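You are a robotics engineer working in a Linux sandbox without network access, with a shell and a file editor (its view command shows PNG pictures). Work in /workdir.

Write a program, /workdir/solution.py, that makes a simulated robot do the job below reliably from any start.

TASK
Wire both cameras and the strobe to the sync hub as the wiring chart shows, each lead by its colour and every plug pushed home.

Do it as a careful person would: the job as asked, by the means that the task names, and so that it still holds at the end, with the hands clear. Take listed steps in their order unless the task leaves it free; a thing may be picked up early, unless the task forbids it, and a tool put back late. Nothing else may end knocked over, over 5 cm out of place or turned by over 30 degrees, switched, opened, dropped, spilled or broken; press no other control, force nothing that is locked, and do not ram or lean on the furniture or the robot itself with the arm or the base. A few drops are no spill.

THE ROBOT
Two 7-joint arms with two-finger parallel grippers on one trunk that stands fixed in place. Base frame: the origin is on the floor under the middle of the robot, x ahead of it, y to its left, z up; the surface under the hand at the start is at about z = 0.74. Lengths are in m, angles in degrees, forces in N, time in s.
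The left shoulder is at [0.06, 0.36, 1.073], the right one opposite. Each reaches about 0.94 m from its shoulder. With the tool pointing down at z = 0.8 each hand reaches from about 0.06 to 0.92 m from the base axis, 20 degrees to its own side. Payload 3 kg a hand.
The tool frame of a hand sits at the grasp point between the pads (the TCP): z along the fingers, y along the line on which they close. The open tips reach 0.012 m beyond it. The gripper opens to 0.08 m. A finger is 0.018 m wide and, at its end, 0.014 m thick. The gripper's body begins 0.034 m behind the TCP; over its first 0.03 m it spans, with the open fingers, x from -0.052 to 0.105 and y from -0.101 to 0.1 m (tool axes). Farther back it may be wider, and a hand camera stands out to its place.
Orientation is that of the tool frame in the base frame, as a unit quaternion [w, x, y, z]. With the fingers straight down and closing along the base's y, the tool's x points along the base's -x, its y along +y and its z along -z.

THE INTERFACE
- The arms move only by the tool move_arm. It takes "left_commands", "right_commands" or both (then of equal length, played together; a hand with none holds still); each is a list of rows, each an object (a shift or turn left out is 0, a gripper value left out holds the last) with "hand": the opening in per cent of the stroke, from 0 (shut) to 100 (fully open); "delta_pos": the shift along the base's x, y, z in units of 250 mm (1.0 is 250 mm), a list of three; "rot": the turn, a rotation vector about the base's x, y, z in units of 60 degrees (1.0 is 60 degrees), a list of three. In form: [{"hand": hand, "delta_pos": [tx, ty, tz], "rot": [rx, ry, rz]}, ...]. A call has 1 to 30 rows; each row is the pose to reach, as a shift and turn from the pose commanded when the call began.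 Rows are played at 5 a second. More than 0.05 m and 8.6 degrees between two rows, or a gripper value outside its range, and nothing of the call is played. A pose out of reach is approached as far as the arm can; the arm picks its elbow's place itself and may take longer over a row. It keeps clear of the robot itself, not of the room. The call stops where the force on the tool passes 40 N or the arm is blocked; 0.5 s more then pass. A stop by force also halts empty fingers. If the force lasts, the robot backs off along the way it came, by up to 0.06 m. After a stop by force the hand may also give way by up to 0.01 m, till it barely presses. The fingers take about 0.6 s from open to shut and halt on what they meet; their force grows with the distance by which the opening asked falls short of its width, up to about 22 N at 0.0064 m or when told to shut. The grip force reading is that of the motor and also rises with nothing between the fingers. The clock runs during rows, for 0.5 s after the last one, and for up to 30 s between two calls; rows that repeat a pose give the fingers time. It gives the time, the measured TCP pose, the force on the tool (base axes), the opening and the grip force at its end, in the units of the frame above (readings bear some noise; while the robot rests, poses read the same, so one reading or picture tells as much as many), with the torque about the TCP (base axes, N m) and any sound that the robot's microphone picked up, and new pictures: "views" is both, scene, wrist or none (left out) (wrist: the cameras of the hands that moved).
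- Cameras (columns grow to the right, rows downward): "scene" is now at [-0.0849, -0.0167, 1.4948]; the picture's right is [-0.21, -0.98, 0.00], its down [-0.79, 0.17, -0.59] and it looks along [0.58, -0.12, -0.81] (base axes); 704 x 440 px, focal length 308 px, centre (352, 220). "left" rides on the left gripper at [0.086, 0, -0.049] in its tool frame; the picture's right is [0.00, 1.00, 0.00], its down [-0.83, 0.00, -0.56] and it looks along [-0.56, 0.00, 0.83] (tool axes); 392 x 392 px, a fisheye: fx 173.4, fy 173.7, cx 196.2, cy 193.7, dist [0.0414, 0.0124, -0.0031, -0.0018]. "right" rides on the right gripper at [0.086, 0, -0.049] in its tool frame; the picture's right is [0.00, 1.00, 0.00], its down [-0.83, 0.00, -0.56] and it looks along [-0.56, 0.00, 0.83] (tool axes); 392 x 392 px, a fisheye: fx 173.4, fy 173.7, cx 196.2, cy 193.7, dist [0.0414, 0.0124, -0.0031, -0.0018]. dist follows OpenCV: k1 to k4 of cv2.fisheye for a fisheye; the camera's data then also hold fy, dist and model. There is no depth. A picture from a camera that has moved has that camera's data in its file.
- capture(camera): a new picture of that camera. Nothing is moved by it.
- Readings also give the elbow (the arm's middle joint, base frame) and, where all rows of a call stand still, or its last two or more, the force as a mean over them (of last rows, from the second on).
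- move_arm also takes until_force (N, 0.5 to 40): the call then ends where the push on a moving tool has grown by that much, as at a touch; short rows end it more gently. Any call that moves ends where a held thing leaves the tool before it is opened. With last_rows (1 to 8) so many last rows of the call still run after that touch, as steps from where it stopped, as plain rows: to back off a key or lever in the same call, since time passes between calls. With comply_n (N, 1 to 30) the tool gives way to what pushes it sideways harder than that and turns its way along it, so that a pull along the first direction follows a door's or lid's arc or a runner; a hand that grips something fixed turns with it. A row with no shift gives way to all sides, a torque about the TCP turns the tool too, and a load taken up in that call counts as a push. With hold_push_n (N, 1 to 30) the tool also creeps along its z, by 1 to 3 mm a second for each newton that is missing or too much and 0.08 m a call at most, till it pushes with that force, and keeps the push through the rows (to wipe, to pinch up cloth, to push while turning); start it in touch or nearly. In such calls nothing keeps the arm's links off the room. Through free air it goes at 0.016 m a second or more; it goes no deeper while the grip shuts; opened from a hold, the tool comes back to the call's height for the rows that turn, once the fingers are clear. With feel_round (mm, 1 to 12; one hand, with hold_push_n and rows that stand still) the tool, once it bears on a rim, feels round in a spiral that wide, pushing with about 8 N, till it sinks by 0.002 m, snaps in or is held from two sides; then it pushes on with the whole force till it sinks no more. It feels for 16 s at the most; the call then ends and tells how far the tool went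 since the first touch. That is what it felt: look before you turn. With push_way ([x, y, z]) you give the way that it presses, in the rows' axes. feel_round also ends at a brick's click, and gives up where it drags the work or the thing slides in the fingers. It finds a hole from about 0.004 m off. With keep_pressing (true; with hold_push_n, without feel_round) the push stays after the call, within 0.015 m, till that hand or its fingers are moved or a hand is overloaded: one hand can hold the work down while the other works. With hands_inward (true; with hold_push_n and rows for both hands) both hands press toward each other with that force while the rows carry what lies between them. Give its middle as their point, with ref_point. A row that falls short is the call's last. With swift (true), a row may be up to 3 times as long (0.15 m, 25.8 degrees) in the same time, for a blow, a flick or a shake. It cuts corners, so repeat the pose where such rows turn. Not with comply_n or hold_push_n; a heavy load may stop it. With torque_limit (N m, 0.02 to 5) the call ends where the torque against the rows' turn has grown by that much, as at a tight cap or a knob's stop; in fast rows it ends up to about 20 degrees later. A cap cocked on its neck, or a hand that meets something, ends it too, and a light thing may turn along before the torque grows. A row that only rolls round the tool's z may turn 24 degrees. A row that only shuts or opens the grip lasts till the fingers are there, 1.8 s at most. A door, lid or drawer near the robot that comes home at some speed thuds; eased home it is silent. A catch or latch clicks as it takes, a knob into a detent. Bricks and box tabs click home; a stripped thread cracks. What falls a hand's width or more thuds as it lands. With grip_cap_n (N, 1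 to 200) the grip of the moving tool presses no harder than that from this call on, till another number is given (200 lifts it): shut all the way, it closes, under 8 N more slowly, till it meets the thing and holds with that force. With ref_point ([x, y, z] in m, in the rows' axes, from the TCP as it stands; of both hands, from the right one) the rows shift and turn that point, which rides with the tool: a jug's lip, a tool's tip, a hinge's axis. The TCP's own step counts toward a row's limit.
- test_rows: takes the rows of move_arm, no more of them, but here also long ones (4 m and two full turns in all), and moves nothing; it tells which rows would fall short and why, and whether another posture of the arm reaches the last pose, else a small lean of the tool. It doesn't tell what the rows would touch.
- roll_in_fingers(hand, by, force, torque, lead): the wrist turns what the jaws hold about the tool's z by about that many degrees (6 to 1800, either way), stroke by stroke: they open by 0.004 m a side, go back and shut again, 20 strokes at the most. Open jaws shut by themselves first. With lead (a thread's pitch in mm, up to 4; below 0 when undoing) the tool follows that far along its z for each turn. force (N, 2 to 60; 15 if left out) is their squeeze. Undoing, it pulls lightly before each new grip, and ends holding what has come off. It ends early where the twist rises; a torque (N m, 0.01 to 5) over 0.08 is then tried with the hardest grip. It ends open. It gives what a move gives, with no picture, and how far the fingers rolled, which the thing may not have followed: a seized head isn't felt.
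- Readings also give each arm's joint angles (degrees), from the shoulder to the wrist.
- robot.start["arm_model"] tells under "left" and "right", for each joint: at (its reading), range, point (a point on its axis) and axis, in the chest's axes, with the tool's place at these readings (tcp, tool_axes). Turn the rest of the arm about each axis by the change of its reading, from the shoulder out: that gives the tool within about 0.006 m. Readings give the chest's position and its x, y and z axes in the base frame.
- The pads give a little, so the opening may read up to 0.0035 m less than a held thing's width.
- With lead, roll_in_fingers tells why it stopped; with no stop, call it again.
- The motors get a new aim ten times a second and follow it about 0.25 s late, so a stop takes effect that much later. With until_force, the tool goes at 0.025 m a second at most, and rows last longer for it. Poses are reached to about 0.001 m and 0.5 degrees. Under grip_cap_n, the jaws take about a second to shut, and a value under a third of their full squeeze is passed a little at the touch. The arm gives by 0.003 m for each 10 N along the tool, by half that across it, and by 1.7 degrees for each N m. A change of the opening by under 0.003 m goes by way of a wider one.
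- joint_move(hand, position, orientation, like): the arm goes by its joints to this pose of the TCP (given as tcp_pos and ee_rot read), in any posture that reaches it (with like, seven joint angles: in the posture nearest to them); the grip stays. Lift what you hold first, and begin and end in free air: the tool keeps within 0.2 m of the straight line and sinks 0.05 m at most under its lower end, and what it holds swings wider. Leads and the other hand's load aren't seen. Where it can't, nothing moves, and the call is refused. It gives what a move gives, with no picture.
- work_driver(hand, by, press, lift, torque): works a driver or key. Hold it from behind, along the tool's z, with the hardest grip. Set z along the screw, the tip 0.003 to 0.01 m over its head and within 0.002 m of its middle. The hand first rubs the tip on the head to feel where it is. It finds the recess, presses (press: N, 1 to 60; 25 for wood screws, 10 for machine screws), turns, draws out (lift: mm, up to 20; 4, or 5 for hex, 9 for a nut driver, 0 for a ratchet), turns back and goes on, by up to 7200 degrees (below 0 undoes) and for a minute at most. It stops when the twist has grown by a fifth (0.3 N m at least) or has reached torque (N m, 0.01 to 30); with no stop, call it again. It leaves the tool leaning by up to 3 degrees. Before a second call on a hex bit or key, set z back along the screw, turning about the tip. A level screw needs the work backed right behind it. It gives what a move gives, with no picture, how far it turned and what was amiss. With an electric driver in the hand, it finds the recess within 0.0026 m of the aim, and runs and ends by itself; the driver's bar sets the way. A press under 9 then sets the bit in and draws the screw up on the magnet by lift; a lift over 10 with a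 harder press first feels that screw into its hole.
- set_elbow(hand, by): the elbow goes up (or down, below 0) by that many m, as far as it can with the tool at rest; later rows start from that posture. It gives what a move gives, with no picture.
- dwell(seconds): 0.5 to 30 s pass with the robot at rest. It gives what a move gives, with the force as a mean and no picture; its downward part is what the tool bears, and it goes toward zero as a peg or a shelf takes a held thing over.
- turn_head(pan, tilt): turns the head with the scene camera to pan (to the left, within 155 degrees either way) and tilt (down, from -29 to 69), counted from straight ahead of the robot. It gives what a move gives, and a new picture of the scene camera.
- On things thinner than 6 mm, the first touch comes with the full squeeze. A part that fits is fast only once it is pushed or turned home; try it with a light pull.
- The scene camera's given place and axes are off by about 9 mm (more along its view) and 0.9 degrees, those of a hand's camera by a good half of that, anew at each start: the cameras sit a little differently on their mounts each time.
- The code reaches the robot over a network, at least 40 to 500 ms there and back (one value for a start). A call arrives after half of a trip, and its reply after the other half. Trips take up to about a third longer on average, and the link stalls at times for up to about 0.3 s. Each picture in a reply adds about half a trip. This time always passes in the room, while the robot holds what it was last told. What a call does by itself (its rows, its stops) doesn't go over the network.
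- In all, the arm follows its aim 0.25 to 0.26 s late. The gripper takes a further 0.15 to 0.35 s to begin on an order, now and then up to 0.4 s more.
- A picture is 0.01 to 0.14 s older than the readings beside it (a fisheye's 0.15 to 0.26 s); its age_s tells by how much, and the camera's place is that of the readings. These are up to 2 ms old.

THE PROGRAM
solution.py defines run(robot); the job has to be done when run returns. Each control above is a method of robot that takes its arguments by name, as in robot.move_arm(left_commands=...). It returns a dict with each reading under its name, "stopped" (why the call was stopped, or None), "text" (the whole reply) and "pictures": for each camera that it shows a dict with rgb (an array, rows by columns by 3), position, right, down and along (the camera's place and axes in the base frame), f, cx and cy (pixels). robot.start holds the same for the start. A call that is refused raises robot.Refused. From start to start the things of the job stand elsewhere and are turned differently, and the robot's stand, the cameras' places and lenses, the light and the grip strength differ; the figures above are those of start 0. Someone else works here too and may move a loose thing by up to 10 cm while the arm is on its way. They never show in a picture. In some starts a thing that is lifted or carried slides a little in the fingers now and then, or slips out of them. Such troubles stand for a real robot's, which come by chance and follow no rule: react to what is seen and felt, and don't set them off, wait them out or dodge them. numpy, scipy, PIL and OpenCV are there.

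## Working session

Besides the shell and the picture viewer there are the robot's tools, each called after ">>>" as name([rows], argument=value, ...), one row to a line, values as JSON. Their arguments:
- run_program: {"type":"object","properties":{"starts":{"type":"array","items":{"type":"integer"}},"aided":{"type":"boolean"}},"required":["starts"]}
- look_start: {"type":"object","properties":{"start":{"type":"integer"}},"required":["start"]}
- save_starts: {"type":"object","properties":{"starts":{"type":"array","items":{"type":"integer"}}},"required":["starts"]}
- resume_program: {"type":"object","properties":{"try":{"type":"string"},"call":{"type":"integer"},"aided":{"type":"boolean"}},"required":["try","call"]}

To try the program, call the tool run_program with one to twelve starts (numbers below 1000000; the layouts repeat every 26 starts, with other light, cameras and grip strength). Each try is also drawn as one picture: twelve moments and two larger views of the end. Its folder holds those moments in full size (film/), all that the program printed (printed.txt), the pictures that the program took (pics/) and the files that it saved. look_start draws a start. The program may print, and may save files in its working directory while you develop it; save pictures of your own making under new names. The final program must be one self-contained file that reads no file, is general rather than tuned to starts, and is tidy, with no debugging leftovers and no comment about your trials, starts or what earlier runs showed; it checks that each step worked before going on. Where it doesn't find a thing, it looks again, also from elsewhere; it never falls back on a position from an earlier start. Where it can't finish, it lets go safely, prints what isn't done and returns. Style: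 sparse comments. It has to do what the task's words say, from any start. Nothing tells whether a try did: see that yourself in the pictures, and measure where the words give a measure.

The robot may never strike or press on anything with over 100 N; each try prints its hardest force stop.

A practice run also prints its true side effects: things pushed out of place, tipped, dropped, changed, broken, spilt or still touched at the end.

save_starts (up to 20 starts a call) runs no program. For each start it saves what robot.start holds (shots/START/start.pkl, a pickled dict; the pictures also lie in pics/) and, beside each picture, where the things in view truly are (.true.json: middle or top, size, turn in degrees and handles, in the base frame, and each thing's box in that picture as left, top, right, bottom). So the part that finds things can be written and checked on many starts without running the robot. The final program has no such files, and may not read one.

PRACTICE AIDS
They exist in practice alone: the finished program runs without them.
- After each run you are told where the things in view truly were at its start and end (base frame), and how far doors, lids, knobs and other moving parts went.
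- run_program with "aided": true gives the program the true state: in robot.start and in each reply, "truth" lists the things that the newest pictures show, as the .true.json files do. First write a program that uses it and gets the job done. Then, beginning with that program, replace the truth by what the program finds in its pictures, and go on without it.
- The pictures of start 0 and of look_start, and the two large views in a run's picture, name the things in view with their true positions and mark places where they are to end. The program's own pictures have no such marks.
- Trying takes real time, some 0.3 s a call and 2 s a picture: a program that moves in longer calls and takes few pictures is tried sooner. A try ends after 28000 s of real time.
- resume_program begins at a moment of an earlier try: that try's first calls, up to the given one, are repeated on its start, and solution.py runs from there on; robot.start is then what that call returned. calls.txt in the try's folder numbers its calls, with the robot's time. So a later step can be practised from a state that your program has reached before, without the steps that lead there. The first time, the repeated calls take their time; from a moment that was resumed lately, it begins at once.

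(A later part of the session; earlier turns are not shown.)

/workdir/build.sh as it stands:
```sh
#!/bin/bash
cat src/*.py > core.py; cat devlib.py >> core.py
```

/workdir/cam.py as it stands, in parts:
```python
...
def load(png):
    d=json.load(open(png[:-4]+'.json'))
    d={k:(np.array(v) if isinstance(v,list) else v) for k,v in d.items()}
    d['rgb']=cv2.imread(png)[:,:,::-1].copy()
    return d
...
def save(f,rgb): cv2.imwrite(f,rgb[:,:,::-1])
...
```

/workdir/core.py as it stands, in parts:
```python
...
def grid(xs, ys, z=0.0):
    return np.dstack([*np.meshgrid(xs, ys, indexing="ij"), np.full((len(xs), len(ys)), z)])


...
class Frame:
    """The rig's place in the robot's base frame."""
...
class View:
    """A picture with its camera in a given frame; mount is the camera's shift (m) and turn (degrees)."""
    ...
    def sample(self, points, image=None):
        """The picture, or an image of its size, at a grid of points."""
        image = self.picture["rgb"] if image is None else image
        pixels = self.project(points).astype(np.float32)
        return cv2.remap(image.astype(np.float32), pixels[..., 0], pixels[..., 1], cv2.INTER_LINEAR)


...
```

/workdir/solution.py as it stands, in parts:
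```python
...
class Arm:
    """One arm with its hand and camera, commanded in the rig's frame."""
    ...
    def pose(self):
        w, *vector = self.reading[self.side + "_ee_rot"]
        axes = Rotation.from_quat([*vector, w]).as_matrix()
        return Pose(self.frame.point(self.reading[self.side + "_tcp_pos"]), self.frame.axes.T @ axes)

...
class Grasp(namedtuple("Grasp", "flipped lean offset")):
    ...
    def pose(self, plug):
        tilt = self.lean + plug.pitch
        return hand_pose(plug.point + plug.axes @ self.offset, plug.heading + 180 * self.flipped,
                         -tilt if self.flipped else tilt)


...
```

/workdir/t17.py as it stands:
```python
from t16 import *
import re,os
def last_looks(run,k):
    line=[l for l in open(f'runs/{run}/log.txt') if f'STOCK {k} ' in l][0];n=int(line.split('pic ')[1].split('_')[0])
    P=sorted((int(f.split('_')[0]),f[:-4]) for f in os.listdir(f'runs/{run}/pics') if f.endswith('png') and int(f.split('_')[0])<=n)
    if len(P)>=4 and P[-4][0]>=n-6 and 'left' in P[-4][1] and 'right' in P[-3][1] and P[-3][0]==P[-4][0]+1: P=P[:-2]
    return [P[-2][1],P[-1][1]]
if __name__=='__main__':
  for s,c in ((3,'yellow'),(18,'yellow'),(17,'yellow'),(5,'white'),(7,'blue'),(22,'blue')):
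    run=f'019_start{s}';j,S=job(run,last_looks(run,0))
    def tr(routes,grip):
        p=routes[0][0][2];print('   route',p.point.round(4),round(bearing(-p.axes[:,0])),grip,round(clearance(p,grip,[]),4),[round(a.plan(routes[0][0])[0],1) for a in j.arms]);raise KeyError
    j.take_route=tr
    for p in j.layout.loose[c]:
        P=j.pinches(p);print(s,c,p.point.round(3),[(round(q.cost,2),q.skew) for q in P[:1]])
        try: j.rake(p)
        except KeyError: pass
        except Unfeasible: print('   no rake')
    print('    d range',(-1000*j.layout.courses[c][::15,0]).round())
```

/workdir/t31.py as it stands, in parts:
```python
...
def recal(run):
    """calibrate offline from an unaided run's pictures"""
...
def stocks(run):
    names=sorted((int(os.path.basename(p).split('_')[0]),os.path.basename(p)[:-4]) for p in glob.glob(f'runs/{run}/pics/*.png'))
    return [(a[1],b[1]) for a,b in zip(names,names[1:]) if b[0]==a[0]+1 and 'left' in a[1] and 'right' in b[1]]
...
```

```bash
cd /workdir && sed -n 763,1132p solution.py
```

```text
# Room for the hand

@lru_cache(maxsize=None)
def hand_outline(opening):
    """Points on the hand's bar, on its rear block and camera, and on its fingers, in tool axes."""
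    bar = [[side * (0.016 + 0.25 * (back - 0.034) * (1 - abs(y) / 0.1)), y, -back]
           for side, y, back in product((-1, 1), np.linspace(-0.101, 0.101, 17), (0.034, 0.05, 0.065, 0.08))]
    block = list(product((-0.052, -0.035), (-0.019, 0, 0.019), (-0.048, -0.065, -0.08)))
    camera = list(product(np.linspace(0.03, 0.105, 6), (-0.022, 0.022), (-0.034, -0.06, -0.08)))
    fingers = [[x, side * (opening / 2 + y), z] for x, side, (y, z)
               in product((-0.009, 0.009), (-1, 1), ((0, 0.012), (0.014, 0.012), (0.025, -0.02)))]
    return np.array(bar), np.array(block + camera), np.array(fingers)


def clearance(pose, opening, filled):
    """The hand's distance from the devices, the plugs in the filled sockets and the things beside the rig."""
    def gap(points, boxes):
        near, far, right, left, top = np.array(boxes).T
        x, y, z = points.T[..., None]
        return np.maximum.reduce([near - x, x - far, right - y, y - left, z - top]).min()

    bar, fittings, fingers = (pose.point + points @ pose.axes.T for points in hand_outline(round(opening, 3)))
    boxes = [(0, DEVICE_DEPTH, low, high, DEVICE_HEIGHT) for low, high in DEVICES]
    boxes += [(-PLUG_BODY - PLUG_RELIEF, 0, y - 0.008, y + 0.008, SOCKET_HEIGHT) for y in filled]
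    boxes += [(-1, 1, 0.39, 1, 0.04), (-1, 1, -1, -0.5, 0.02), (0.135, 1, -1, 1, 0.3)]
    row = (0, DEVICE_DEPTH, DEVICES[-1][0] - 0.005, DEVICES[0][1] + 0.005, DEVICE_HEIGHT)
    return min(gap(bar, [*boxes, row]), gap(fittings, boxes), gap(fingers, boxes), fittings[:, 2].min() - 0.014)


def finger_reach(tilt):
    """How far the fingertips' lowest edge lies below the TCP."""
    return 0.012 * np.cos(np.radians(tilt)) + 0.009 * abs(np.sin(np.radians(tilt)))


def patch(pose, along, across):
    """Points under the fingertips' middle, spread along the tool's x and y."""
    offsets = grid(along, across, 0.012).reshape(-1, 3)
    return pose.point + offsets @ pose.axes.T


def finger_prints(pose, opening, play=0.0):
    """Points that the fingertips cover at an opening, and on their way there from play wider."""
    across = opening / 2 + np.linspace(0.001, 0.015 + play / 2, 8)
    return patch(pose, np.linspace(-0.01, 0.01, 6), np.concatenate([across, -across]))


class Grasp(namedtuple("Grasp", "flipped lean offset")):
    """How a hand sits on a plug.

    The hand's camera is over the tip if flipped, else over the cable. The fingers lean toward
    the tip by lean, and offset leads from the plug's middle to the TCP in the plug's axes.
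    """

    def pose(self, plug):
        tilt = self.lean + plug.pitch
        return hand_pose(plug.point + plug.axes @ self.offset, plug.heading + 180 * self.flipped,
                         -tilt if self.flipped else tilt)


def grasps(plug, filled, along=-0.004):
    """The ways in which the hand can take a plug where it lies."""
    lead, found = LEADS[plug.colour], []
    for flipped in (False, True):
        for lean in (6, 13, 2):
            above = finger_reach(lean + plug.pitch) + 0.002 - lead.height / 2
            grasp = Grasp(flipped, lean, np.array([along, 0, above]))
            if clearance(grasp.pose(plug), lead.width + FINGER_PLAY, filled) > 0.003:
                found.append(grasp)
                break
    return found


def close_views(pose):
    """Two hand poses whose camera looks down at a pose's TCP from either side."""
    yaw = bearing(-pose.axes[:, 0])
    middle = pose.point + 0.075 * direction(yaw)
    middle[2] = max(pose.point[2] + 0.07, 0.105)
    poses = [hand_pose(middle + side * direction(yaw + 90), yaw) for side in (-0.035, 0.035)]
    excess = max(0, max(pose.point[0] for pose in poses) - 0.02)
    return [shifted(pose, -excess * X) for pose in poses]


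def tip_pose(point, yaw, tilt):
    """The hand with its fingertips' middle over a point and their lowest edge on the bench."""
    pose = hand_pose(point * [1, 1, 0], yaw, tilt)
    return shifted(pose, -0.012 * pose.axes[:, 2] * [1, 1, 0] + finger_reach(tilt) * Z)


def pinch_pose(point, yaw, filled):
    """The pose, opening and skew that get a cable along yaw between the fingertips most squarely, or None."""
    for skew, tilt in sorted(product(range(-60, 61, 10), (0, 14)), key=lambda slant: abs(slant[0]) + slant[1]):
        opening = (0.011 + 0.018 * abs(np.sin(np.radians(skew)))) / np.cos(np.radians(skew)) + 0.003
        pose = tip_pose(point, yaw + skew, tilt)
        if clearance(pose, opening, filled) > 0.004:
            return pose, opening, skew
    return None


def centre_on_cable(pose, colour, sighting):
    """A pinching pose moved sideways onto the cable, as a view from above it shows that."""
    offsets = np.arange(-0.02, 0.0201, 0.001)
    nearby = Map([sighting], pose.point - 0.05, pose.point + 0.05, CABLE / 2)
    shares = ndimage.gaussian_filter1d(nearby.read(patch(pose, [0.0], offsets), [colour]), 2)
    if shares.max() < 0.25:
        raise Trouble(f"the {colour} cable is not where it seemed to be")
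    return shifted(pose, offsets[np.argmax(shares - 5 * np.abs(offsets))] * pose.axes[:, 1])


def at_height(pose, z):
    return Pose(np.array([*pose.point[:2], z]), pose.axes)


def hover(pose):
    """A pose above the open bench from which to go to another."""
    return hand_pose([min(pose.point[0] + 0.06, -0.11), pose.point[1], 0.16], bearing(-pose.axes[:, 0]))


# The leads' layout

SPAN = np.arange(-0.5, 0.39, 0.005)


def obstacles(colour):
    return [layer for layer in (*LEADS, "tips") if layer != colour]


def arc_lengths(course):
    return np.concatenate([[0], np.linalg.norm(np.diff(course, axis=0), axis=1).cumsum()])


def nearest_index(course, point):
    return np.linalg.norm(course - point, axis=1).argmin()


def intrusion(points, keep_out):
    """How deep points lie in a zone before the devices, given as its depth along SPAN."""
    depth = np.interp(points[..., 1], SPAN, keep_out)
    return np.clip(depth + points[..., 0], 0, depth)


def overhang(x):
    """A cost that grows toward the bench's front edge and beyond."""
    return 150 * np.maximum(BENCH_EDGE + 0.04 - x, 0)


def distances(points, others):
    """From each point to the nearest of the others, seen from above."""
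    others = np.vstack([np.reshape(others, (-1, 3)), [9, 9, 9]])
    return KDTree(others[:, :2]).query(points[..., :2])[0]


def dragged(course, index, shifts):
    """A loose cable's course after each shift of one of its points: the near parts follow, the far ones trail."""
    arc = arc_lengths(course)
    lag = 2.5 * (arc - arc[index]) ** 2 / (np.linalg.norm(shifts, axis=1, keepdims=True) + 1e-6)
    links = np.diff(course + np.maximum(1 - lag, 0)[..., None] * shifts[:, None], axis=1)
    links *= (np.diff(arc) / (np.linalg.norm(links, axis=2) + 1e-9))[..., None]
    moved = np.pad(links.cumsum(axis=1), ((0, 0), (1, 0), (0, 0)))
    return moved + (course[index] + shifts - moved[:, index])[:, None]


class Layout:
    """Which sockets are filled, where the other plugs lie and how the cables run."""

    def __init__(self, sockets, frame, sightings):
        self.sockets, self.frame = sockets, frame
        self.bench = Map(sightings, height=CABLE / 2)
        self.filled = set()
        self.loose = {colour: [] for colour in LEADS}
        self.courses = {}

    def find_plugs(self, sightings, maps, visited, phantoms):
        """Add the plugs that show on the maps or in the sockets visited so far. Tells whether all are found.

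        Phantoms are things that looked like plugs from afar but not from close by.
        """
        for colour, known in self.loose.items():
            self.filled |= {y for y in self.sockets[colour] if y in visited and shows_in_socket(colour, y, sightings)}
            for layers in maps:
                if len(known) < len(self.vacant(colour)):
                    places = [plug.point for plug in known + self.seated(colour) + phantoms if plug.colour == colour]
                    known += [plug for plug in layers.plugs(colour)
                              if not any(lines_up(plug.point, place, sightings) for place in places)]
            del known[len(self.vacant(colour)):]
        return len(self.filled) + len(self.loose_plugs()) == 2 * len(LEADS)

    def trace_cables(self):
        self.bench.add_tips(self.loose_plugs())
        self.courses = {colour: self.bench.trace(colour, self.ends(colour)) for colour in LEADS}

    def vacant(self, colour):
        return [y for y in self.sockets[colour] if y not in self.filled]

    def seated(self, colour):
        return [socket_plug(colour, y) for y in self.sockets[colour] if y in self.filled]

    def loose_plugs(self, but=None):
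        return [plug for colour, plugs in self.loose.items() if colour != but for plug in plugs]

    def tips(self, colour):
        return [plug.point + along * direction(plug.heading) for plug in self.loose[colour] for along in (0.012, 0.025)]

    def other_leads(self, colour):
        return np.vstack([np.vstack([self.courses[other], *self.tips(other)]) for other in LEADS if other != colour])

    def untouched(self):
        return [colour for colour in LEADS if not self.seated(colour)]

    def anchors(self, colour):
        return [plug.point - 0.025 * X for plug in self.seated(colour)]

    def ends(self, colour):
        return self.anchors(colour) + [plug.point for plug in self.loose[colour]]

    def other_end(self, plug):
        """Where the cable ends that starts at this plug, as far as known."""
        ends = [end for end in self.ends(plug.colour) if np.linalg.norm(end - plug.point) > 0.03]
        return ends[0] if ends else plug.point - LEADS[plug.colour].length * direction(plug.heading)

    def socket_for(self, plug):
        """The lead's left end goes to its left socket, so that the cable makes a plain loop."""
        vacant = self.vacant(plug.colour)
        return max(vacant) if plug.point[1] > self.other_end(plug)[1] else min(vacant)

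    def side(self, plug):
        """1 for a plug that goes to its lead's left socket, else -1."""
        return 1 if self.socket_for(plug) == max(self.sockets[plug.colour]) else -1

    def burden(self, colour):
        """How many loose leads lie across this one."""
        return sum(self.bench.lies_under(self.courses, colour, other) for other in self.untouched() if other != colour)

    def crowding(self, plug):
        """How much of other leads lies on a plug or where the fingers go, or hangs there from a socket."""
        across = np.arange(-0.026, 0.0261, 0.002)
        points = plug.point + grid(np.arange(-0.016, 0.0091, 0.002), across) @ plug.axes.T
        cover = np.average(self.bench.read(points, obstacles(plug.colour)).mean(axis=0), weights=0.04 - np.abs(across))
        fingers = plug.point + grid([-0.012, -0.004, 0.004], [-0.022, -0.012, 0, 0.012, 0.022]) @ plug.axes.T
        neighbours = [other.point + along * direction(other.heading)
                      for other in self.loose_plugs(but=plug.colour) for along in (-0.012, 0, 0.012, 0.022)]
        neighbours += [np.array([x, y, 0]) for y in self.filled for x in np.arange(-0.09, -0.03, 0.01)]
        return cover + 0.2 * ramp(distances(fingers, neighbours).min(), 0.012, 0.008)

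    def keep_out(self, coming=None):
        """The zone that the finished loops take up, with that of a lead to come.

        A loose lead in it would get hooked round the loop on the way to its own sockets.
        """
        depth = np.zeros_like(SPAN)
        for colour, course in self.courses.items():
            if len(course) and not self.vacant(colour):
                beside = np.abs(SPAN[:, None] - course[:, 1]) < 0.015
                depth = np.maximum(depth, (beside * (0.008 - course[:, 0])).max(axis=1))
        if coming:
            left, right = self.sockets[coming]
            across = (SPAN - (left + right) / 2) / ((left - right) / 2 + 0.025)
            depth = np.maximum(depth, LOOP_DEPTH * np.sqrt(np.maximum(1 - np.abs(across) ** 3, 0)))
        return depth

    def intruding_part(self, colour, keep_out):
        """The middle of the stretch of a lead that lies in a zone, or None."""
        course = self.courses[colour]
        depths = intrusion(course, keep_out)
        for tip in self.tips(colour) if len(course) else []:
            end = nearest_index(course, tip)
            depths[end] = max(depths[end], intrusion(tip, keep_out) - 0.005)
        if depths.max(initial=0) < 0.006:
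            return None
        stretches, _ = ndimage.label(depths > 0)
        weights = depths * (stretches == stretches[depths.argmax()])
        return course[round(np.average(np.arange(len(course)), weights=weights))]

    def cramped(self, points):
        """Above 0 where a hand would be too close under its own shoulder and the other cannot reach."""
        x, y, _ = np.moveaxis(self.frame.origin + points @ self.frame.axes.T, -1, 0)
        from_shoulder = np.hypot(x - SHOULDER[0], np.minimum(np.abs(y) - SHOULDER[1], 0))
        return ramp(from_shoulder, 0.35, 0.3) * ramp(np.abs(y), 0.19, 0.25)

    def place_cost(self, colour, points):
        """How poor a place each point is for a plug that is still to be taken."""
        x, y = points[..., 0], points[..., 1]
        cost = ramp(distances(points, self.other_leads(colour)), 0.035, 0.01)
        cost += ramp(distances(points, [plug.point for plug in self.loose_plugs(but=colour)]), 0.05, 0.03)
        cost += 5 * ramp(x, -0.125, 0.0) + 4 * ramp(x, -0.25, -0.29)
        cost += 2 * ramp(np.abs(y + 0.05), 0.37, 0.4) + 200 * np.maximum(np.abs(y + 0.05) - 0.4, 0)
        for anchor in self.anchors(colour):
            cost += 5 * ramp(np.linalg.norm(points - anchor, axis=-1) - LEADS[colour].length, -0.05, -0.01)
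        return cost + 4 * self.cramped(points)

    def free_place(self, plug, y):
        """The plug at a good place on the open bench near y."""
        places = grid(np.arange(-0.25, -0.134, 0.005), y + np.arange(-0.06, 0.061, 0.015)).reshape(-1, 3)
        cost = self.place_cost(plug.colour, places) + 10 * np.abs(places[:, 1] - y) + 3 * np.abs(places[:, 0] + 0.16)
        cost += 30 * intrusion(places, self.keep_out())
        return plug._replace(point=places[cost.argmin()] + LEADS[plug.colour].height / 2 * Z, pitch=0.0)

    def aftermath(self, plug):
        """The drawbacks of taking this plug first: its lead is dragged or, worse, shoved, maybe out of reach."""
        course = self.courses[plug.colour]
        if self.seated(plug.colour) or len(course) < 20:
            return 0
        socket = socket_plug(plug.colour, self.socket_for(plug)).point
        ahead, inward = (socket - self.other_end(plug))[:2] * [1, self.side(plug)]
        # A plug that is carried past the other end folds the cable.
        span = (np.hypot(ahead, max(inward, 0)) + min(inward, 0)) / LEADS[plug.colour].length
        index = nearest_index(course, plug.point)
        moved = dragged(course, index, np.array([socket - 0.025 * X - course[index]]) * [1, 1, 0])[0]
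        trailing = moved[0 if 2 * index > len(course) else -1]
        return max(span - 1, 0) + 12 * max(0.9 - span, 0) + 4 * self.cramped(trailing)

    def holds(self, colour):
        """Places on a cable's bare, resting part, as (index in its course, the cable's bearing there)."""
        course = self.courses[colour]
        if len(course) < 20:
            return []
        bare = (distances(course, self.ends(colour)) > 0.036) & (self.bench.read(course, [colour]) > 0.3)
        bare &= arc_lengths(course) >= 0.11 * len(self.anchors(colour))
        return [(i, bearing(course[i + 4] - course[i - 4])) for i in range(4, len(course) - 4) if bare[i]]

    def best_move(self, spot, index, keep_out, targets=None):
        """The cost and shift of the tidiest move of a lead, held at one point, that shifts a spot and clears a zone."""
        colour, course = spot.colour, self.courses[spot.colour]
        arc, held, anchors = arc_lengths(course), course[index], self.anchors(colour)
        if targets is None:
            targets = grid(np.arange(-0.23, -0.095, 0.01), held[1] + np.arange(-0.12, 0.121, 0.02), held[2])
        targets = np.reshape(targets, (-1, 3))
        shifts = targets - held
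        moved = dragged(course, index, shifts)
        focus = nearest_index(course, spot.point)
        cost = 3 * ramp(np.linalg.norm(moved[:, focus] - course[focus], axis=1), 0.04, 0)
        cost += 4 * np.linalg.norm(shifts, axis=1) + 3 * self.cramped(targets)
        cost += self.place_cost(colour, moved[:, [-1] if anchors else [0, -1]]).sum(axis=1)
        for end, far_end in ((0, -1), (-1, 0)):
            length = abs(arc[end] - arc[index])
            shove = np.linalg.norm(course[end] - held) - np.linalg.norm(course[end] - targets, axis=1)
            cost += (25 if anchors and end == 0 else 50) * np.maximum(shove, 0) * ramp(length, 0.06, 0.2)
            # Once let go, a short end swings into line with the long one.
            line = targets - moved[:, far_end]
            swing = (length + 0.025) * ramp(length, 0.16, 0.12) * line[:, 0] / (np.linalg.norm(line, axis=1) + 1e-9)
            cost += overhang(targets[:, 0] + swing)
        for anchor in anchors:
            cost += 50 * ramp(np.linalg.norm(targets - anchor, axis=1) / arc[index], 0.9, 1.2)
        lying = slice(index * len(anchors), None, 4)
        cost += self.mess(colour, moved[:, lying], keep_out) + self.ploughing(colour, course[lying], moved[:, lying])
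        return cost.min(), shifts[cost.argmin()]

    def mess(self, colour, courses, keep_out):
        """How badly a cable would lie on each of several courses."""
        depths = intrusion(courses, ndimage.maximum_filter1d(keep_out + 0.025 * (keep_out > 0), 7))
        cost = 50 * depths.max(axis=1) + 60 * depths.mean(axis=1) + overhang(courses[..., 0].min(axis=1))
        cost += 2 * ramp(distances(courses, self.other_leads(colour)), 0.015, 0.005).mean(axis=1)
        for plug in self.loose_plugs(but=colour):
            cost += ramp(np.linalg.norm((courses - plug.point)[..., :2], axis=2).min(axis=1), 0.03, 0.012)
        return cost

    def ploughing(self, colour, course, moved):
        """The danger that a cable, on its way to each of several courses, shoves loose leads off the bench."""
        cost = np.zeros(len(moved))
        halfway, travel = (course + moved) / 2, course[:, 0] - moved[..., 0]
        for other in self.untouched():
            points = self.courses[other][::4]
            if other != colour and len(points):
                beside = np.abs(halfway[..., 1:2] - points[:, 1]) < 0.03 + np.abs(halfway - course)[..., 1:2]
                ahead = beside & (points[:, 0] < course[:, :1] + 0.01)
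                shoves = ahead * np.minimum(points[:, 0] - moved[..., :1] + 0.025, travel[..., None])
                outermost = points[:, 0].min()
                cost += 1.5 * (overhang(outermost - shoves.max(axis=(1, 2), initial=0)) - overhang(outermost))
        return cost
```

```bash
cd /workdir && ./build.sh && cat t31.py && python - <<'E'
import sys
sys.argv=['x']
from t31 import *
run='038_start128'
recal(run);St=stocks(run)
print(len(St))
print([s if not isinstance(s,(list,tuple)) else s for s in St][:70])
E
```

```text
from t20 import *
import json,glob,os
def recal(run):
    """calibrate offline from an unaided run's pictures"""
    f=f'runs/{run}/cal.pkl'
    if os.path.exists(f): return
    names=sorted((int(os.path.basename(p).split('_')[0]),os.path.basename(p)[:-4]) for p in glob.glob(f'runs/{run}/pics/*.png'))
    names=[n for i,n in names if i>0]
    scene=[n for n in names if 'scene' in n][0];hands=[n for n in names if 'scene' not in n]
    rough,m=locate_rig(pic(run,scene))
    frame,mounts,w=calibrate([(n.split('_')[1],pic(run,n)) for n in hands[:10]],rough)
    V=[View(pic(run,n),frame,mounts[n.split("_")[1]]) for n in stocks(run)[0]]
    tapes=Map([Sighting(v) for v in V],height=0).tapes()
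    pickle.dump((frame.values,[mounts['left'],mounts['right']],tapes),open(f,'wb'));print(frame.values,w,tapes)
def stocks(run):
    names=sorted((int(os.path.basename(p).split('_')[0]),os.path.basename(p)[:-4]) for p in glob.glob(f'runs/{run}/pics/*.png'))
    return [(a[1],b[1]) for a,b in zip(names,names[1:]) if b[0]==a[0]+1 and 'left' in a[1] and 'right' in b[1]]
if __name__=='__main__':
    run=sys.argv[1];recal(run);St=stocks(run);print(len(St),St[:16])
    ims=[]
    for k in map(int,sys.argv[2].split(',')):
        j,S=job(run,St[k]);ims.append(plan(j,S,f'{k}'))
    sheet3(ims)
[ 0.54470355 -0.00178151  0.73999481  0.10077039] 24 [np.float64(-0.42349999999999993), np.float64(0.3215000000000007)]
66
[('038_left', '039_right'), ('043_left', '044_right'), ('067_left', '068_right'), ('085_left', '086_right'), ('102_left', '103_right'), ('120_left', '121_right'), ('136_left', '137_right'), ('152_left', '153_right'), ('169_left', '170_right'), ('185_left', '186_right'), ('205_left', '206_right'), ('221_left', '222_right'), ('243_left', '244_right'), ('247_left', '248_right'), ('269_left', '270_right'), ('289_left', '290_right'), ('310_left', '311_right'), ('325_left', '326_right'), ('345_left', '346_right'), ('364_left', '365_right'), ('378_left', '379_right'), ('398_left', '399_right'), ('418_left', '419_right'), ('438_left', '439_right'), ('442_left', '443_right'), ('458_left', '459_right'), ('462_left', '463_right'), ('479_left', '480_right'), ('499_left', '500_right'), ('513_left', '514_right'), ('528_left', '529_right'), ('543_left', '544_right'), ('558_left', '559_right'), ('573_left', '574_right'), ('591_left', '592_right'), ('610_left', '611_right'), ('624_left', '625_right'), ('643_left', '644_right'), ('661_left', '662_right'), ('680_left', '681_right'), ('694_left',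 '695_right'), ('708_left', '709_right'), ('721_left', '722_right'), ('739_left', '740_right'), ('758_left', '759_right'), ('776_left', '777_right'), ('791_left', '792_right'), ('804_left', '805_right'), ('823_left', '824_right'), ('837_left', '838_right'), ('856_left', '857_right'), ('874_left', '875_right'), ('893_left', '894_right'), ('909_left', '910_right'), ('927_left', '928_right'), ('939_left', '940_right'), ('956_left', '957_right'), ('968_left', '969_right'), ('983_left', '984_right'), ('999_left', '1000_right'), ('1018_left', '1019_right'), ('1037_left', '1038_right'), ('1056_left', '1057_right'), ('1076_left', '1077_right'), ('1155_left', '1156_right'), ('1167_left', '1168_right')]
```

```bash
cd /workdir && cat t20.py | head -70 && python - <<'E'
import sys
sys.argv=['x']
from t31 import *
run='038_start128'
St=stocks(run)
fv,mounts,tapes=pickle.load(open(f'runs/{run}/cal.pkl','rb'))
frame=Frame(*fv)
ims=[]
ks=[0,2,3,4,5,6,7,8,9,10,11,12,14,15,16,17,18,19,20,21]
def top(k):
    V=[View(pic(run,n),frame,m) for n,m in zip(St[k],mounts)]
    xs=np.arange(0.07,-0.32,-0.002);ys=np.arange(0.35,-0.47,-0.002)
    G=grid(xs,ys,0.004)
    a,b=[v.sample(G) for v in V]
    im=np.where((ys>-0.05)[None,:,None],a,b).astype(np.uint8).copy()
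    cv2.putText(im,f'{k} {St[k][0][:-5]}',(3,14),0,0.5,(255,255,0),1)
    return im
from PIL import Image
for name,ks in (('a',range(0,24)),('b',range(24,48)),('c',range(48,66))):
    ims=[top(k) for k in ks]
    while len(ims)%4: ims.append(ims[0]*0)
    Image.fromarray(np.vstack([np.hstack(ims[i:i+4]) for i in range(0,len(ims),4)])).save(f'v/s128{name}.png')
E
```

```text
from t17 import *
def plan(j,S,name,n=3):
    L=j.layout;im=drawstock(S,L);t=time.time();o=j.order();txt=f"{name} {''.join(c[0] for c in o)}"
    class Done(Exception): pass
    cur={}
    def tr(routes,grip):
        if min([a.plan(p)[0] for a in j.arms for p,_ in routes],default=np.inf)==np.inf: cur['x']=cur.get('x',0)+1;raise Unfeasible
        raise Done
    j.take_route=tr
    for nm in('pinch','rake','move_plug'):
        def w(*a,f=getattr(j,nm),nm=nm): cur['a']=(nm,a);return f(*a)
        setattr(j,nm,w)
    try:
        for c in o:
            for s in j.steps(c):
                cur.pop('a',0);txt+=f' {s[0].__name__[:4]}:{s[1].colour[0]}'
                try: s[0](*s[1:])
                except Unfeasible: txt+='x'
    except Done:
        cv2.circle(im,px(s[1].point),8,(255,255,255),1)
        if len(s)>2: drawzone(im,s[2])
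        if 'a' in cur:
            nm,a=cur['a'];C=L.courses[s[1].colour]
            p,sh={'pinch':lambda:(a[1].point,a[3].point-a[1].point),'rake':lambda:(a[1].point,a[2]),'move_plug':lambda:(a[0].point,a[1].point-a[0].point)}[nm]()
            i=np.linalg.norm((C-p)[:,:2],axis=1).argmin();m=dragged(C,i,(sh*[1,1,0])[None])[0]
            cv2.arrowedLine(im,px(p),px(p+sh),(0,0,0),2);cv2.polylines(im,[np.int32([px(q) for q in m])],False,(0,0,0),1);txt+=' '+nm
    txt+=f" x{cur.get('x',0)}";label(im,txt);print(txt,round(time.time()-t,1));return cv2.resize(im,None,fx=.68,fy=.68,interpolation=cv2.INTER_AREA)
def sheet3(ims):
    while len(ims)%3: ims.append(0*ims[0])
    cam.save('v/a.png',np.vstack([np.hstack(ims[i:i+3]) for i in range(0,len(ims),3)]))
if __name__=='__main__':
    ims=[]
    for a in sys.argv[1:]:
        r,s,ks=a.split(':')
        for k in ks.split(','):
            run=f'{r}_start{s}';ims.append(plan(*job(run,last_looks(run,int(k))),f'{s}/{k}'))
    sheet3(ims)
```

View /workdir/v/s128a.png

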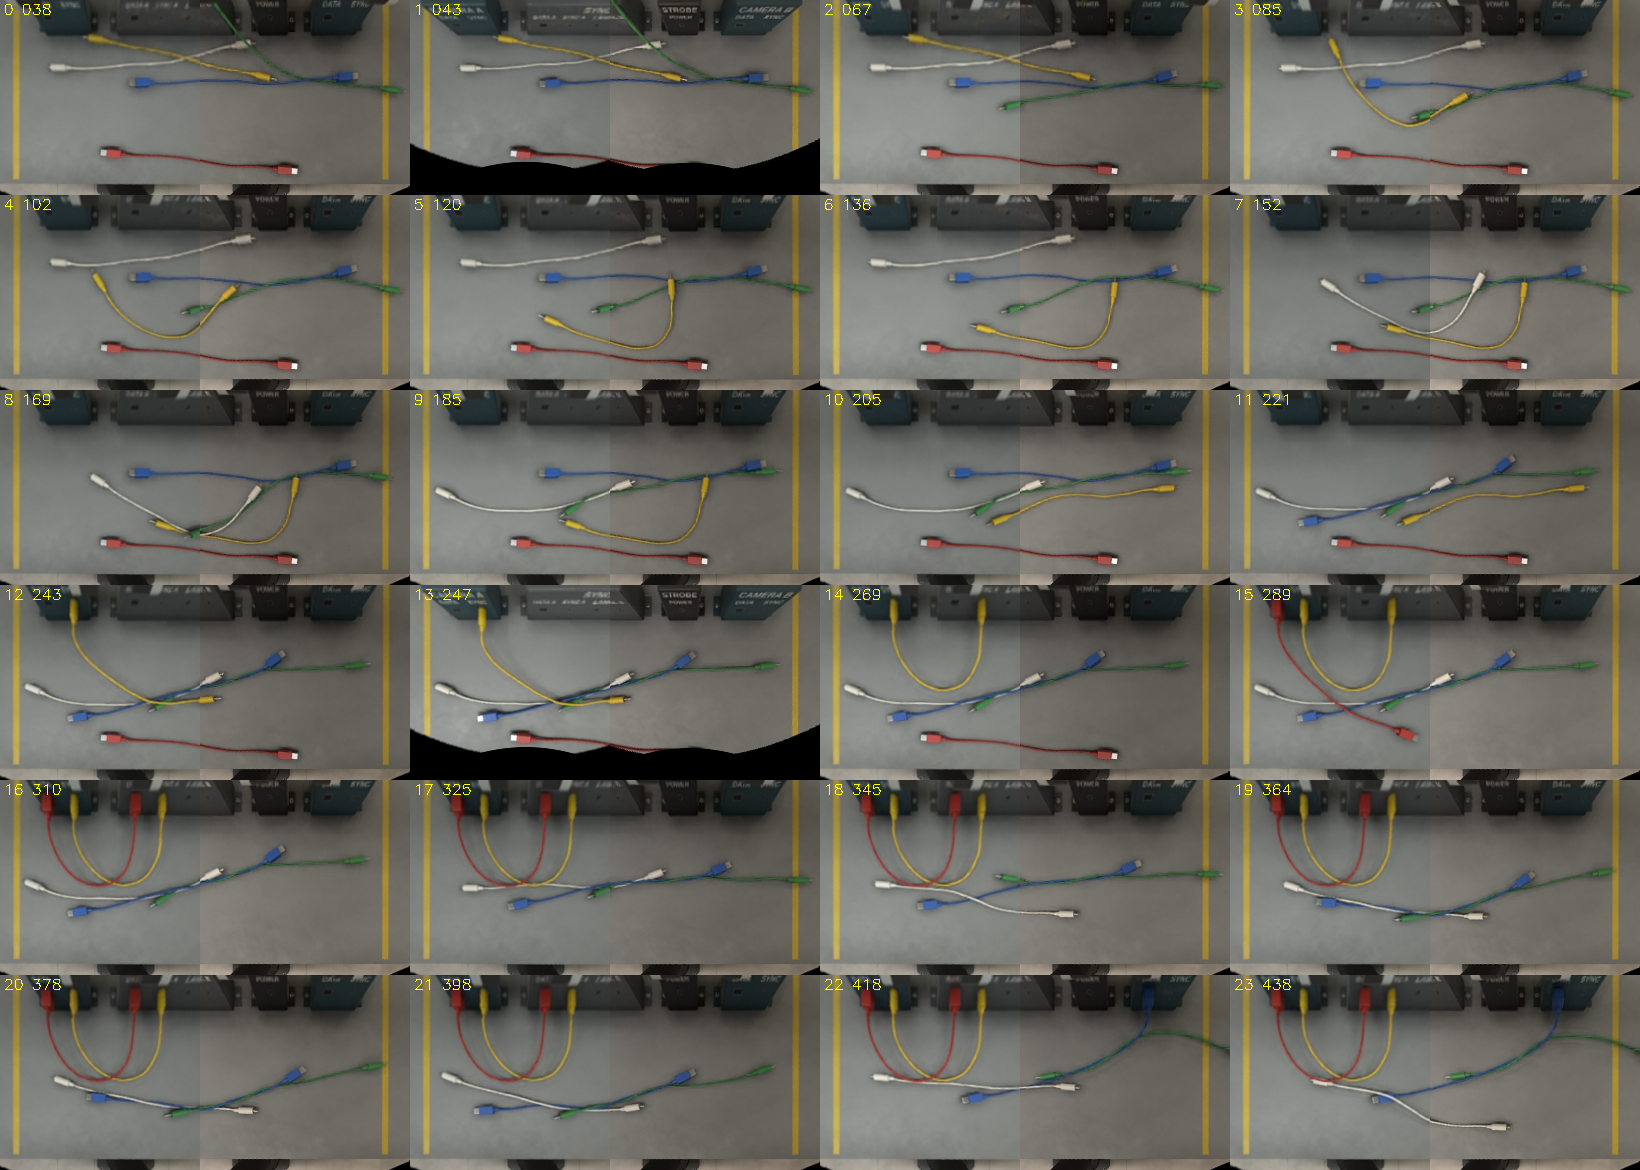

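View /workdir/v/s128b.png

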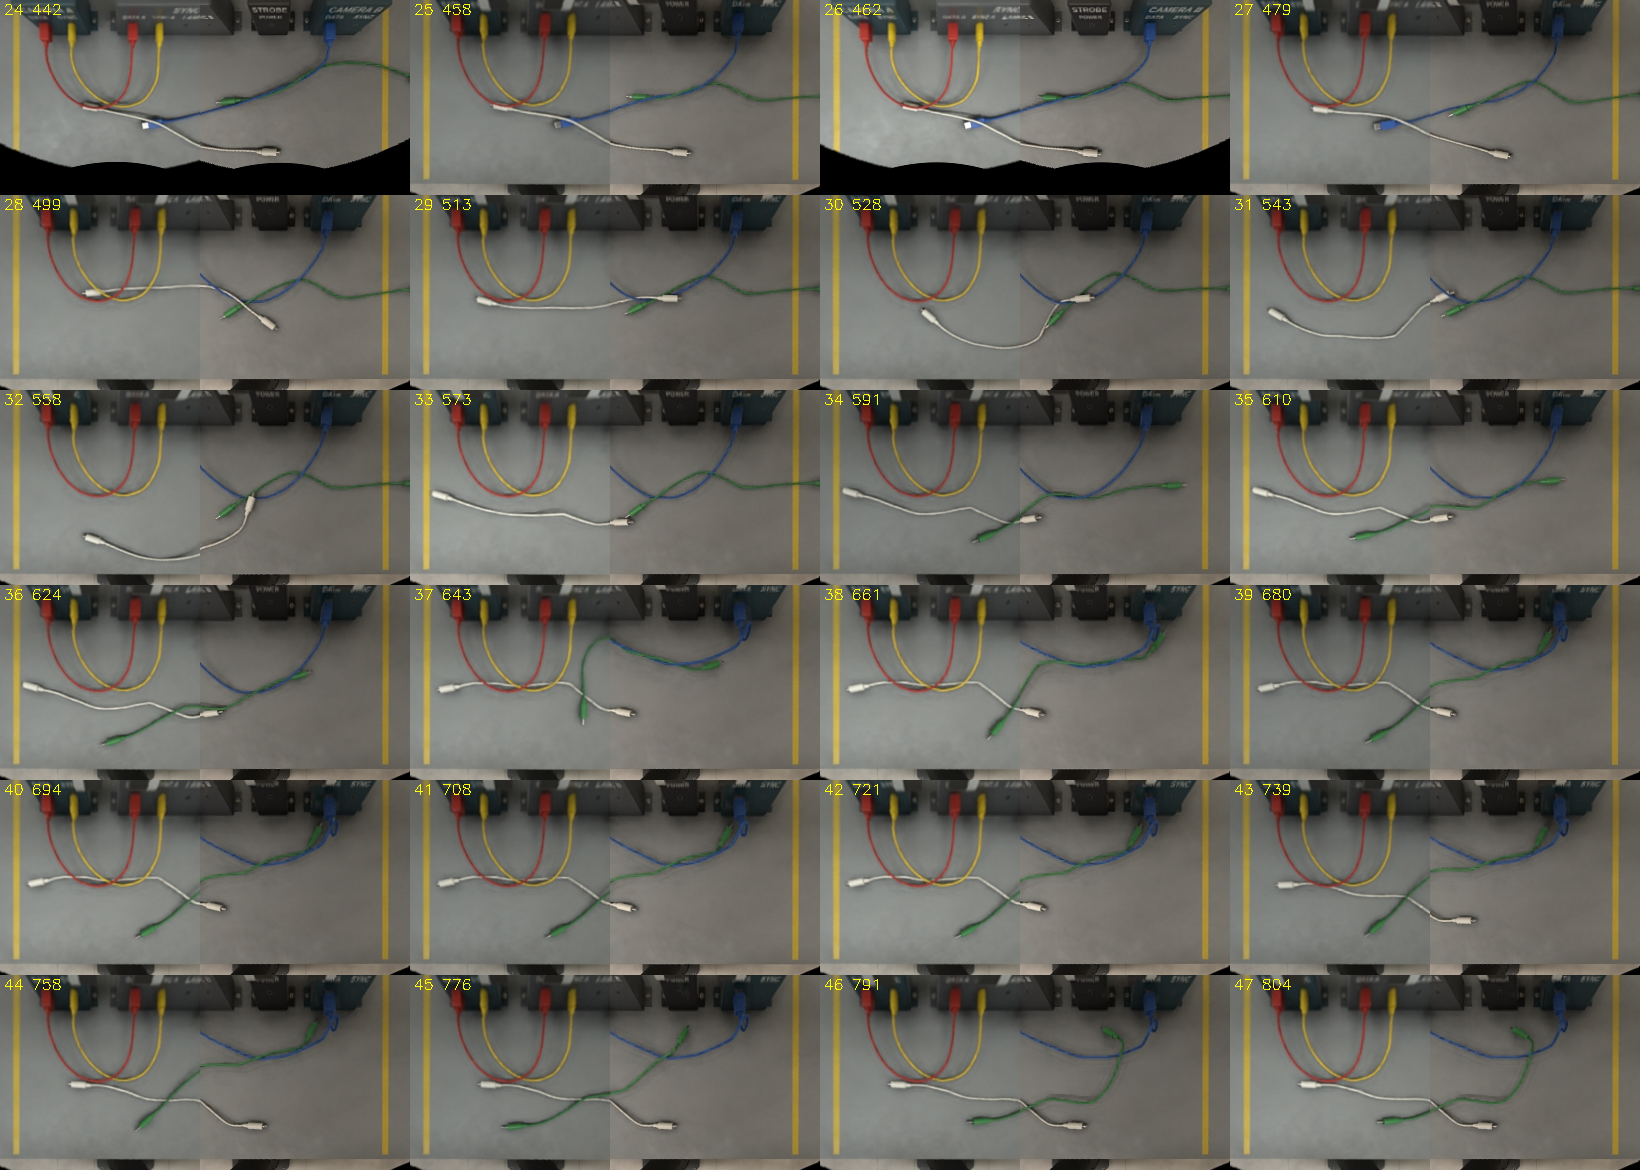

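View /workdir/v/s128c.png

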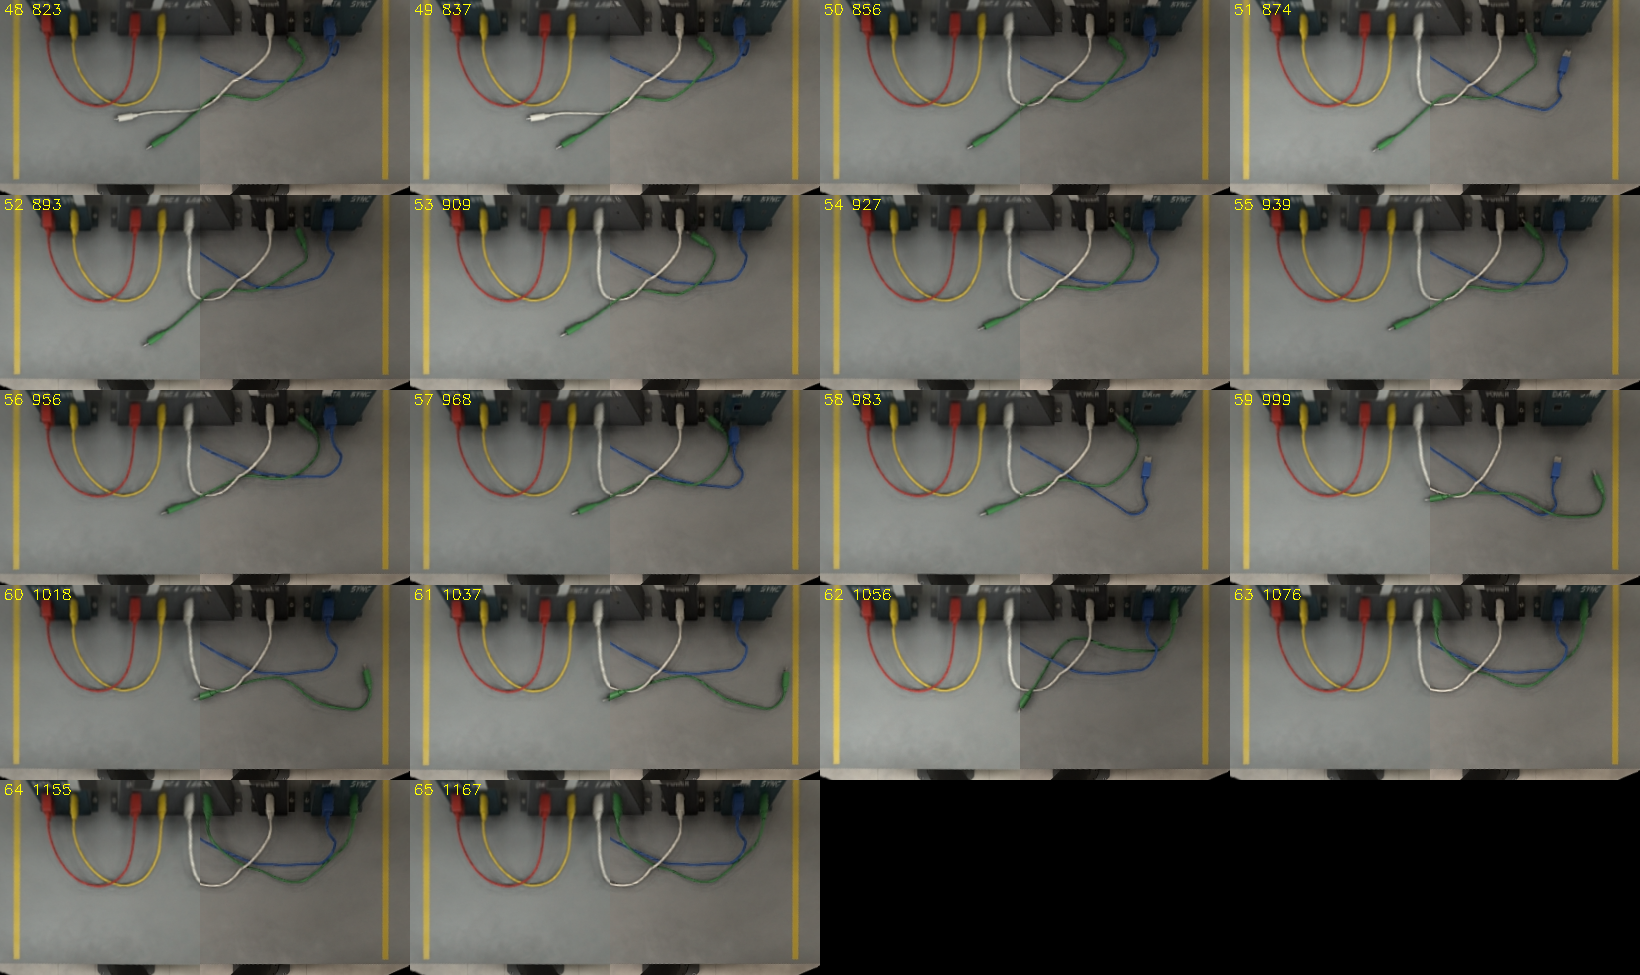

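```bash
cd /workdir && cat devhook.py && cat ed.py && ls src && wc -l src/*
```

```text
# ---- dev hook
Arm.force=property(lambda self: np.array(self.reading[self.side + "_force"]) @ self.frame.axes)
import time as _time, traceback as _tb
np.set_printoptions(precision=4,suppress=True,linewidth=170)
_S={'truth':[], 'n':0, 'clock':0,'log':open('log.txt','w'),'dump':[]}
def _log(*a):
    print(f"[{_S['n']} t={_S['clock']:.0f}]",*a,file=_S['log'],flush=True)
class _Proxy:
    def __init__(s,r): s._r=r;s.start=r.start;s.Refused=r.Refused
    def __getattr__(s,name):
        f=getattr(s._r,name)
        def g(**k):
            r=f(**k);_S['n']+=1
            _S['clock']=r.get('clock',_S['clock'])
            if r.get('truth'): _S['truth']=r['truth']
            if r.get('stopped') and 'as was asked' not in r['stopped'] and 'it sank' not in r['stopped']: _log('   stopped',name,r['stopped'][:150])
            for line in r['text'].split('\n'):
                if any(w in line for w in('heard',)): _log('   text',line[:260])
            return r
        return g
def _lastpic():
    import glob
    return max([f[5:-4] for f in glob.glob('pics/*.png')],default='',key=lambda s:(int(s.split('_')[0]),s))
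def _near(col,pt,frame):
    T=[t for t in true_plugs({'truth':_S['truth']},frame) if t[0]==col]
    return min(T,key=lambda t:np.linalg.norm(t[1]-pt)) if T else None
def _fmt(a):
    if isinstance(a,Plug): return f"<{a.colour} {a.point} h{a.heading:.0f} p{a.pitch:.0f} s{a.score:.2f}>"
    if isinstance(a,Arm): return a.side
    if isinstance(a,Grasp): return f"G(f{int(a.flipped)} l{a.lean} {a.offset})"
    if isinstance(a,Pose): return f"P({a.point} yaw{bearing(-a.axes[:,0]):.0f})"
    if isinstance(a,(list,tuple)): return '['+' '.join(map(_fmt,a[:6]))+']'
    if isinstance(a,(Sighting,Map,np.ndarray)): return '.'
    return str(a)[:60]
def _flush():
    if 'im' in _S: label(_S['im'],_S['txt']);cv2.imwrite(f"stock{_S['k']:02d}.jpg",_S['im'][...,::-1])
_li=Layout.__init__
def _l(self,a,b,S): _S['S']=S;_li(self,a,b,S)
Layout.__init__=_l
def _wrap(name):
    f=getattr(Job,name)
    def g(self,*a,**k):
        t=_time.process_time()
        if name not in('take_stock','shut_on','check_grip','set_down','carry','push_home','grip_plug'): _log(name,*map(_fmt,a))
        if name=='set_down': cv2.circle(_S['im'],px(a[1].point),5,(0,0,0),2);_S['acts'][-1].append(('down',tuple(a[1])))
        if name=='lay_down': cv2.drawMarker(_S['im'],px(a[1].point),(0,0,0),0,12,2);_S['acts'][-1].append(('lay',tuple(a[1])))
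        if name=='pinch': cv2.drawMarker(_S['im'],px(a[3].point),(0,0,0),1,10,1)
        if name in('pinch','rake','move_plug'): _S['txt']+=' '+name[0];_S['acts'][-1].append((name,))
        if name in('draw_out','plug_in','move_closer'):
            _S['txt']+=f' {name[:4]}:{a[0].colour[0]}';cv2.circle(_S['im'],px(a[0].point),8,(255,255,255),1);_S['acts'][-1].append((name,a[0].colour))
            if name=='draw_out': drawzone(_S['im'],a[1])
        try: r=f(self,*a,**k)
        except Unfeasible as e: _S['txt']+='x';_log('  unfeasible',name,e,f'{_time.process_time()-t:.1f}s');raise
        except Trouble as e:
            if not getattr(e,'seen',0): _log('  TROUBLE',name,e,*([a[0].side,a[0].opening,_fmt(a[0].pose),'F',a[0].force.round(1),a[0].joints] if a and isinstance(a[0],Arm) else []),*[_fmt(x) for x in a[1:2] if isinstance(x,Pose)],'pic',_lastpic())
            if not getattr(e,'seen',0): _S['txt']+=' !'+str(e)[:40]
            e.seen=1;raise
        if name=='take_stock':
            _flush();_S['k']=_S.get('k',-1)+1;L=self.layout;_S['im']=drawstock(_S['S'],L);_S['txt']=f"{_S['k']} "
            _S.setdefault('courses',[]).append(L.courses);_S.setdefault('acts',[]).append([])
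            pickle.dump((_S['courses'],_S['acts']),open('courses.pkl','wb'))
            _log('STOCK',_S['k'],'home',len(L.filled),f'{_time.process_time()-t:.1f}s','pic',_lastpic())
            for c,ps in L.loose.items():
                for p in ps:
                    n=_near(c,p.point,self.arms[0].frame)
                    _log('    ',_fmt(p),'' if n is None else f'err {1000*(p.point-n[1]).round(4)} {wrap(p.heading-n[2]):.0f}')
                if len(ps)<len(L.vacant(c)): _log('     MISSING',c)
        if name=='set_down' and 'cable' in a[2]: _log('  down',a[0].side,_fmt(a[1]),'open',round(a[0].opening,4),'off',(1000*(a[0].pose.point-a[1].point)).round(1))
        if name=='grip_plug': _log('  gripped',a[0].side,a[0].opening,_fmt(r))
        if name=='push_home': _log('  push',r,'off',(1000*(a[0].pose.point-a[2].point)).round(1),'open',a[0].opening)
        return r
    g.__name__=name
    setattr(Job,name,g)
for _n in 'tip_over take_stock plug_in move_closer draw_out rake pinch move_plug grip_plug push_home lay_down press_again shut_on check_grip set_down carry'.split():
    if hasattr(Job,_n): _wrap(_n)
_sight=sight_plug
def sight_plug(expected,sightings,*a,**k):
    fr=_S['job'].arms[0].frame
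    n=_near(expected.colour,expected.point,fr)
    _S['dump'].append((tuple(expected),[(pack(s.view.picture),s.view.position,s.view.axes) for s in sightings],n,_S['job'].tapes))
    pickle.dump(_S['dump'],open('closes.pkl','wb'))
    p=_sight(expected,sightings,*a,**k)
    if n: _log('  sight',_fmt(p),'err(along,across,up)',(1000*(p.point-n[1])@turn(Z,n[2])).round(1),f'h {wrap(p.heading-n[2]):.1f} p {p.pitch-n[3]:.1f}')
    else: _log('  sight',_fmt(p))
    return p
_centre=centre_on_cable
def centre_on_cable(pose,*a):
    p=_centre(pose,*a);_log('  centred by',(1000*(p.point-pose.point)).round(1));return p
_move=Arm.move
def _m(self,*p,**k):
    q=self.joints
    try: return _move(self,*p,**k)
    except Trouble as e:
        if 'short' in str(e): _log('  SHORT',_fmt(self.pose),_fmt(p[-1]),q,self.joints,self.reading['text'][:300].replace('\n',' | '))
        raise
Arm.move=_m
_press=Arm.press
def _p(self,rows,**k):
    p=self.pose;r=_press(self,rows,**k);_log('   press',k,r,(1000*(self.pose.point-p.point)).round(1));return r
Arm.press=_p
_init=Job.__init__
def _i(self,robot): _init(self,robot);_S['job']=self
Job.__init__=_i
_run=run
def run(robot):
    try: _run(_Proxy(robot))
    except Exception: _log(_tb.format_exc());print(_tb.format_exc()[-600:])
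    _flush();j=_S['job'];pickle.dump((j.arms[0].frame.values,[a.mount for a in j.arms],j.tapes),open('cal.pkl','wb'))
    T=true_plugs(robot.capture(camera='scene'),j.arms[0].frame)
    for t in sorted(T,key=lambda t:-t[1][1]): _log('FINAL',t[0],(1000*t[1]).round(1),round(t[2]),round(t[3]))
    _log('END')
_lg=Job.let_go
def _letgo(self,arm,opening=0.014):
    if abs(arm.force[0])>4:
        p,f=arm.pose,arm.force;arm.move(grip=min(max(arm.opening + FINGER_PLAY, arm.grip, opening), STROKE), hold=2)
        _log('   opened: F before',f.round(1),'after',arm.force.round(1),'moved',(1000*(arm.pose.point-p.point)).round(1))
        above = at_height(arm.pose, max(arm.pose.point[2] + 0.02, 0.115));arm.move(above, hover(above), step=0.03)
        _log('   off',(1000*(arm.pose.point-hover(above).point)).round(1))
    else: _lg(self,arm,opening)
Job.let_go=_letgo
def sub(path, old, new):
    s=open(path).read(); assert s.count(old)==1,(path,old,s.count(old)); open(path,'w').write(s.replace(old,new))
def between(path, a, b, new):
    s=open(path).read(); i=s.index(a); j=s.index(b,i) if b else len(s); open(path,'w').write(s[:i]+new+s[j:])
A,B,C,D,E,F,G=[f'src/{n}.py' for n in 'a_base b_rig c_leads d_arms e_hand f_layout g_job'.split()];H='devhook.py'
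a_base.py
b_rig.py
c_leads.py
d_arms.py
e_hand.py
f_layout.py
g_job.py
  146 src/a_base.py
  115 src/b_rig.py
  303 src/c_leads.py
  196 src/d_arms.py
  117 src/e_hand.py
  253 src/f_layout.py
  479 src/g_job.py
 1609 total
```

```bash
cd /workdir && cat > stophook.py <<'E'

# ---- stop log
import traceback as _tb
np.set_printoptions(precision=4,suppress=True,linewidth=170)
_S={'n':0,'log':open('log.txt','w')}
_play=Arm.play
def _p(self,path,**o):
    before=self.pose;op=self.opening
    s=_play(self,path,**o)
    F=np.array(self.reading[self.side+'_force'])@self.frame.axes
    where='>'.join(f'{f.name}' for f in _tb.extract_stack()[-7:-1])
    if s or np.linalg.norm(F)>12:
        print(f"t={self.reading['clock']:.1f}",where,self.side,{k:v for k,v in o.items() if k!='push_way'},'from',before.point,'to',path[-1].point,'at',self.pose.point,'open',op,self.opening,'F',F.round(1),'|',s,file=_S['log'],flush=True)
    return s
Arm.play=_p
E
cat src/*.py stophook.py > solution.py
```

```text
(no output)
```

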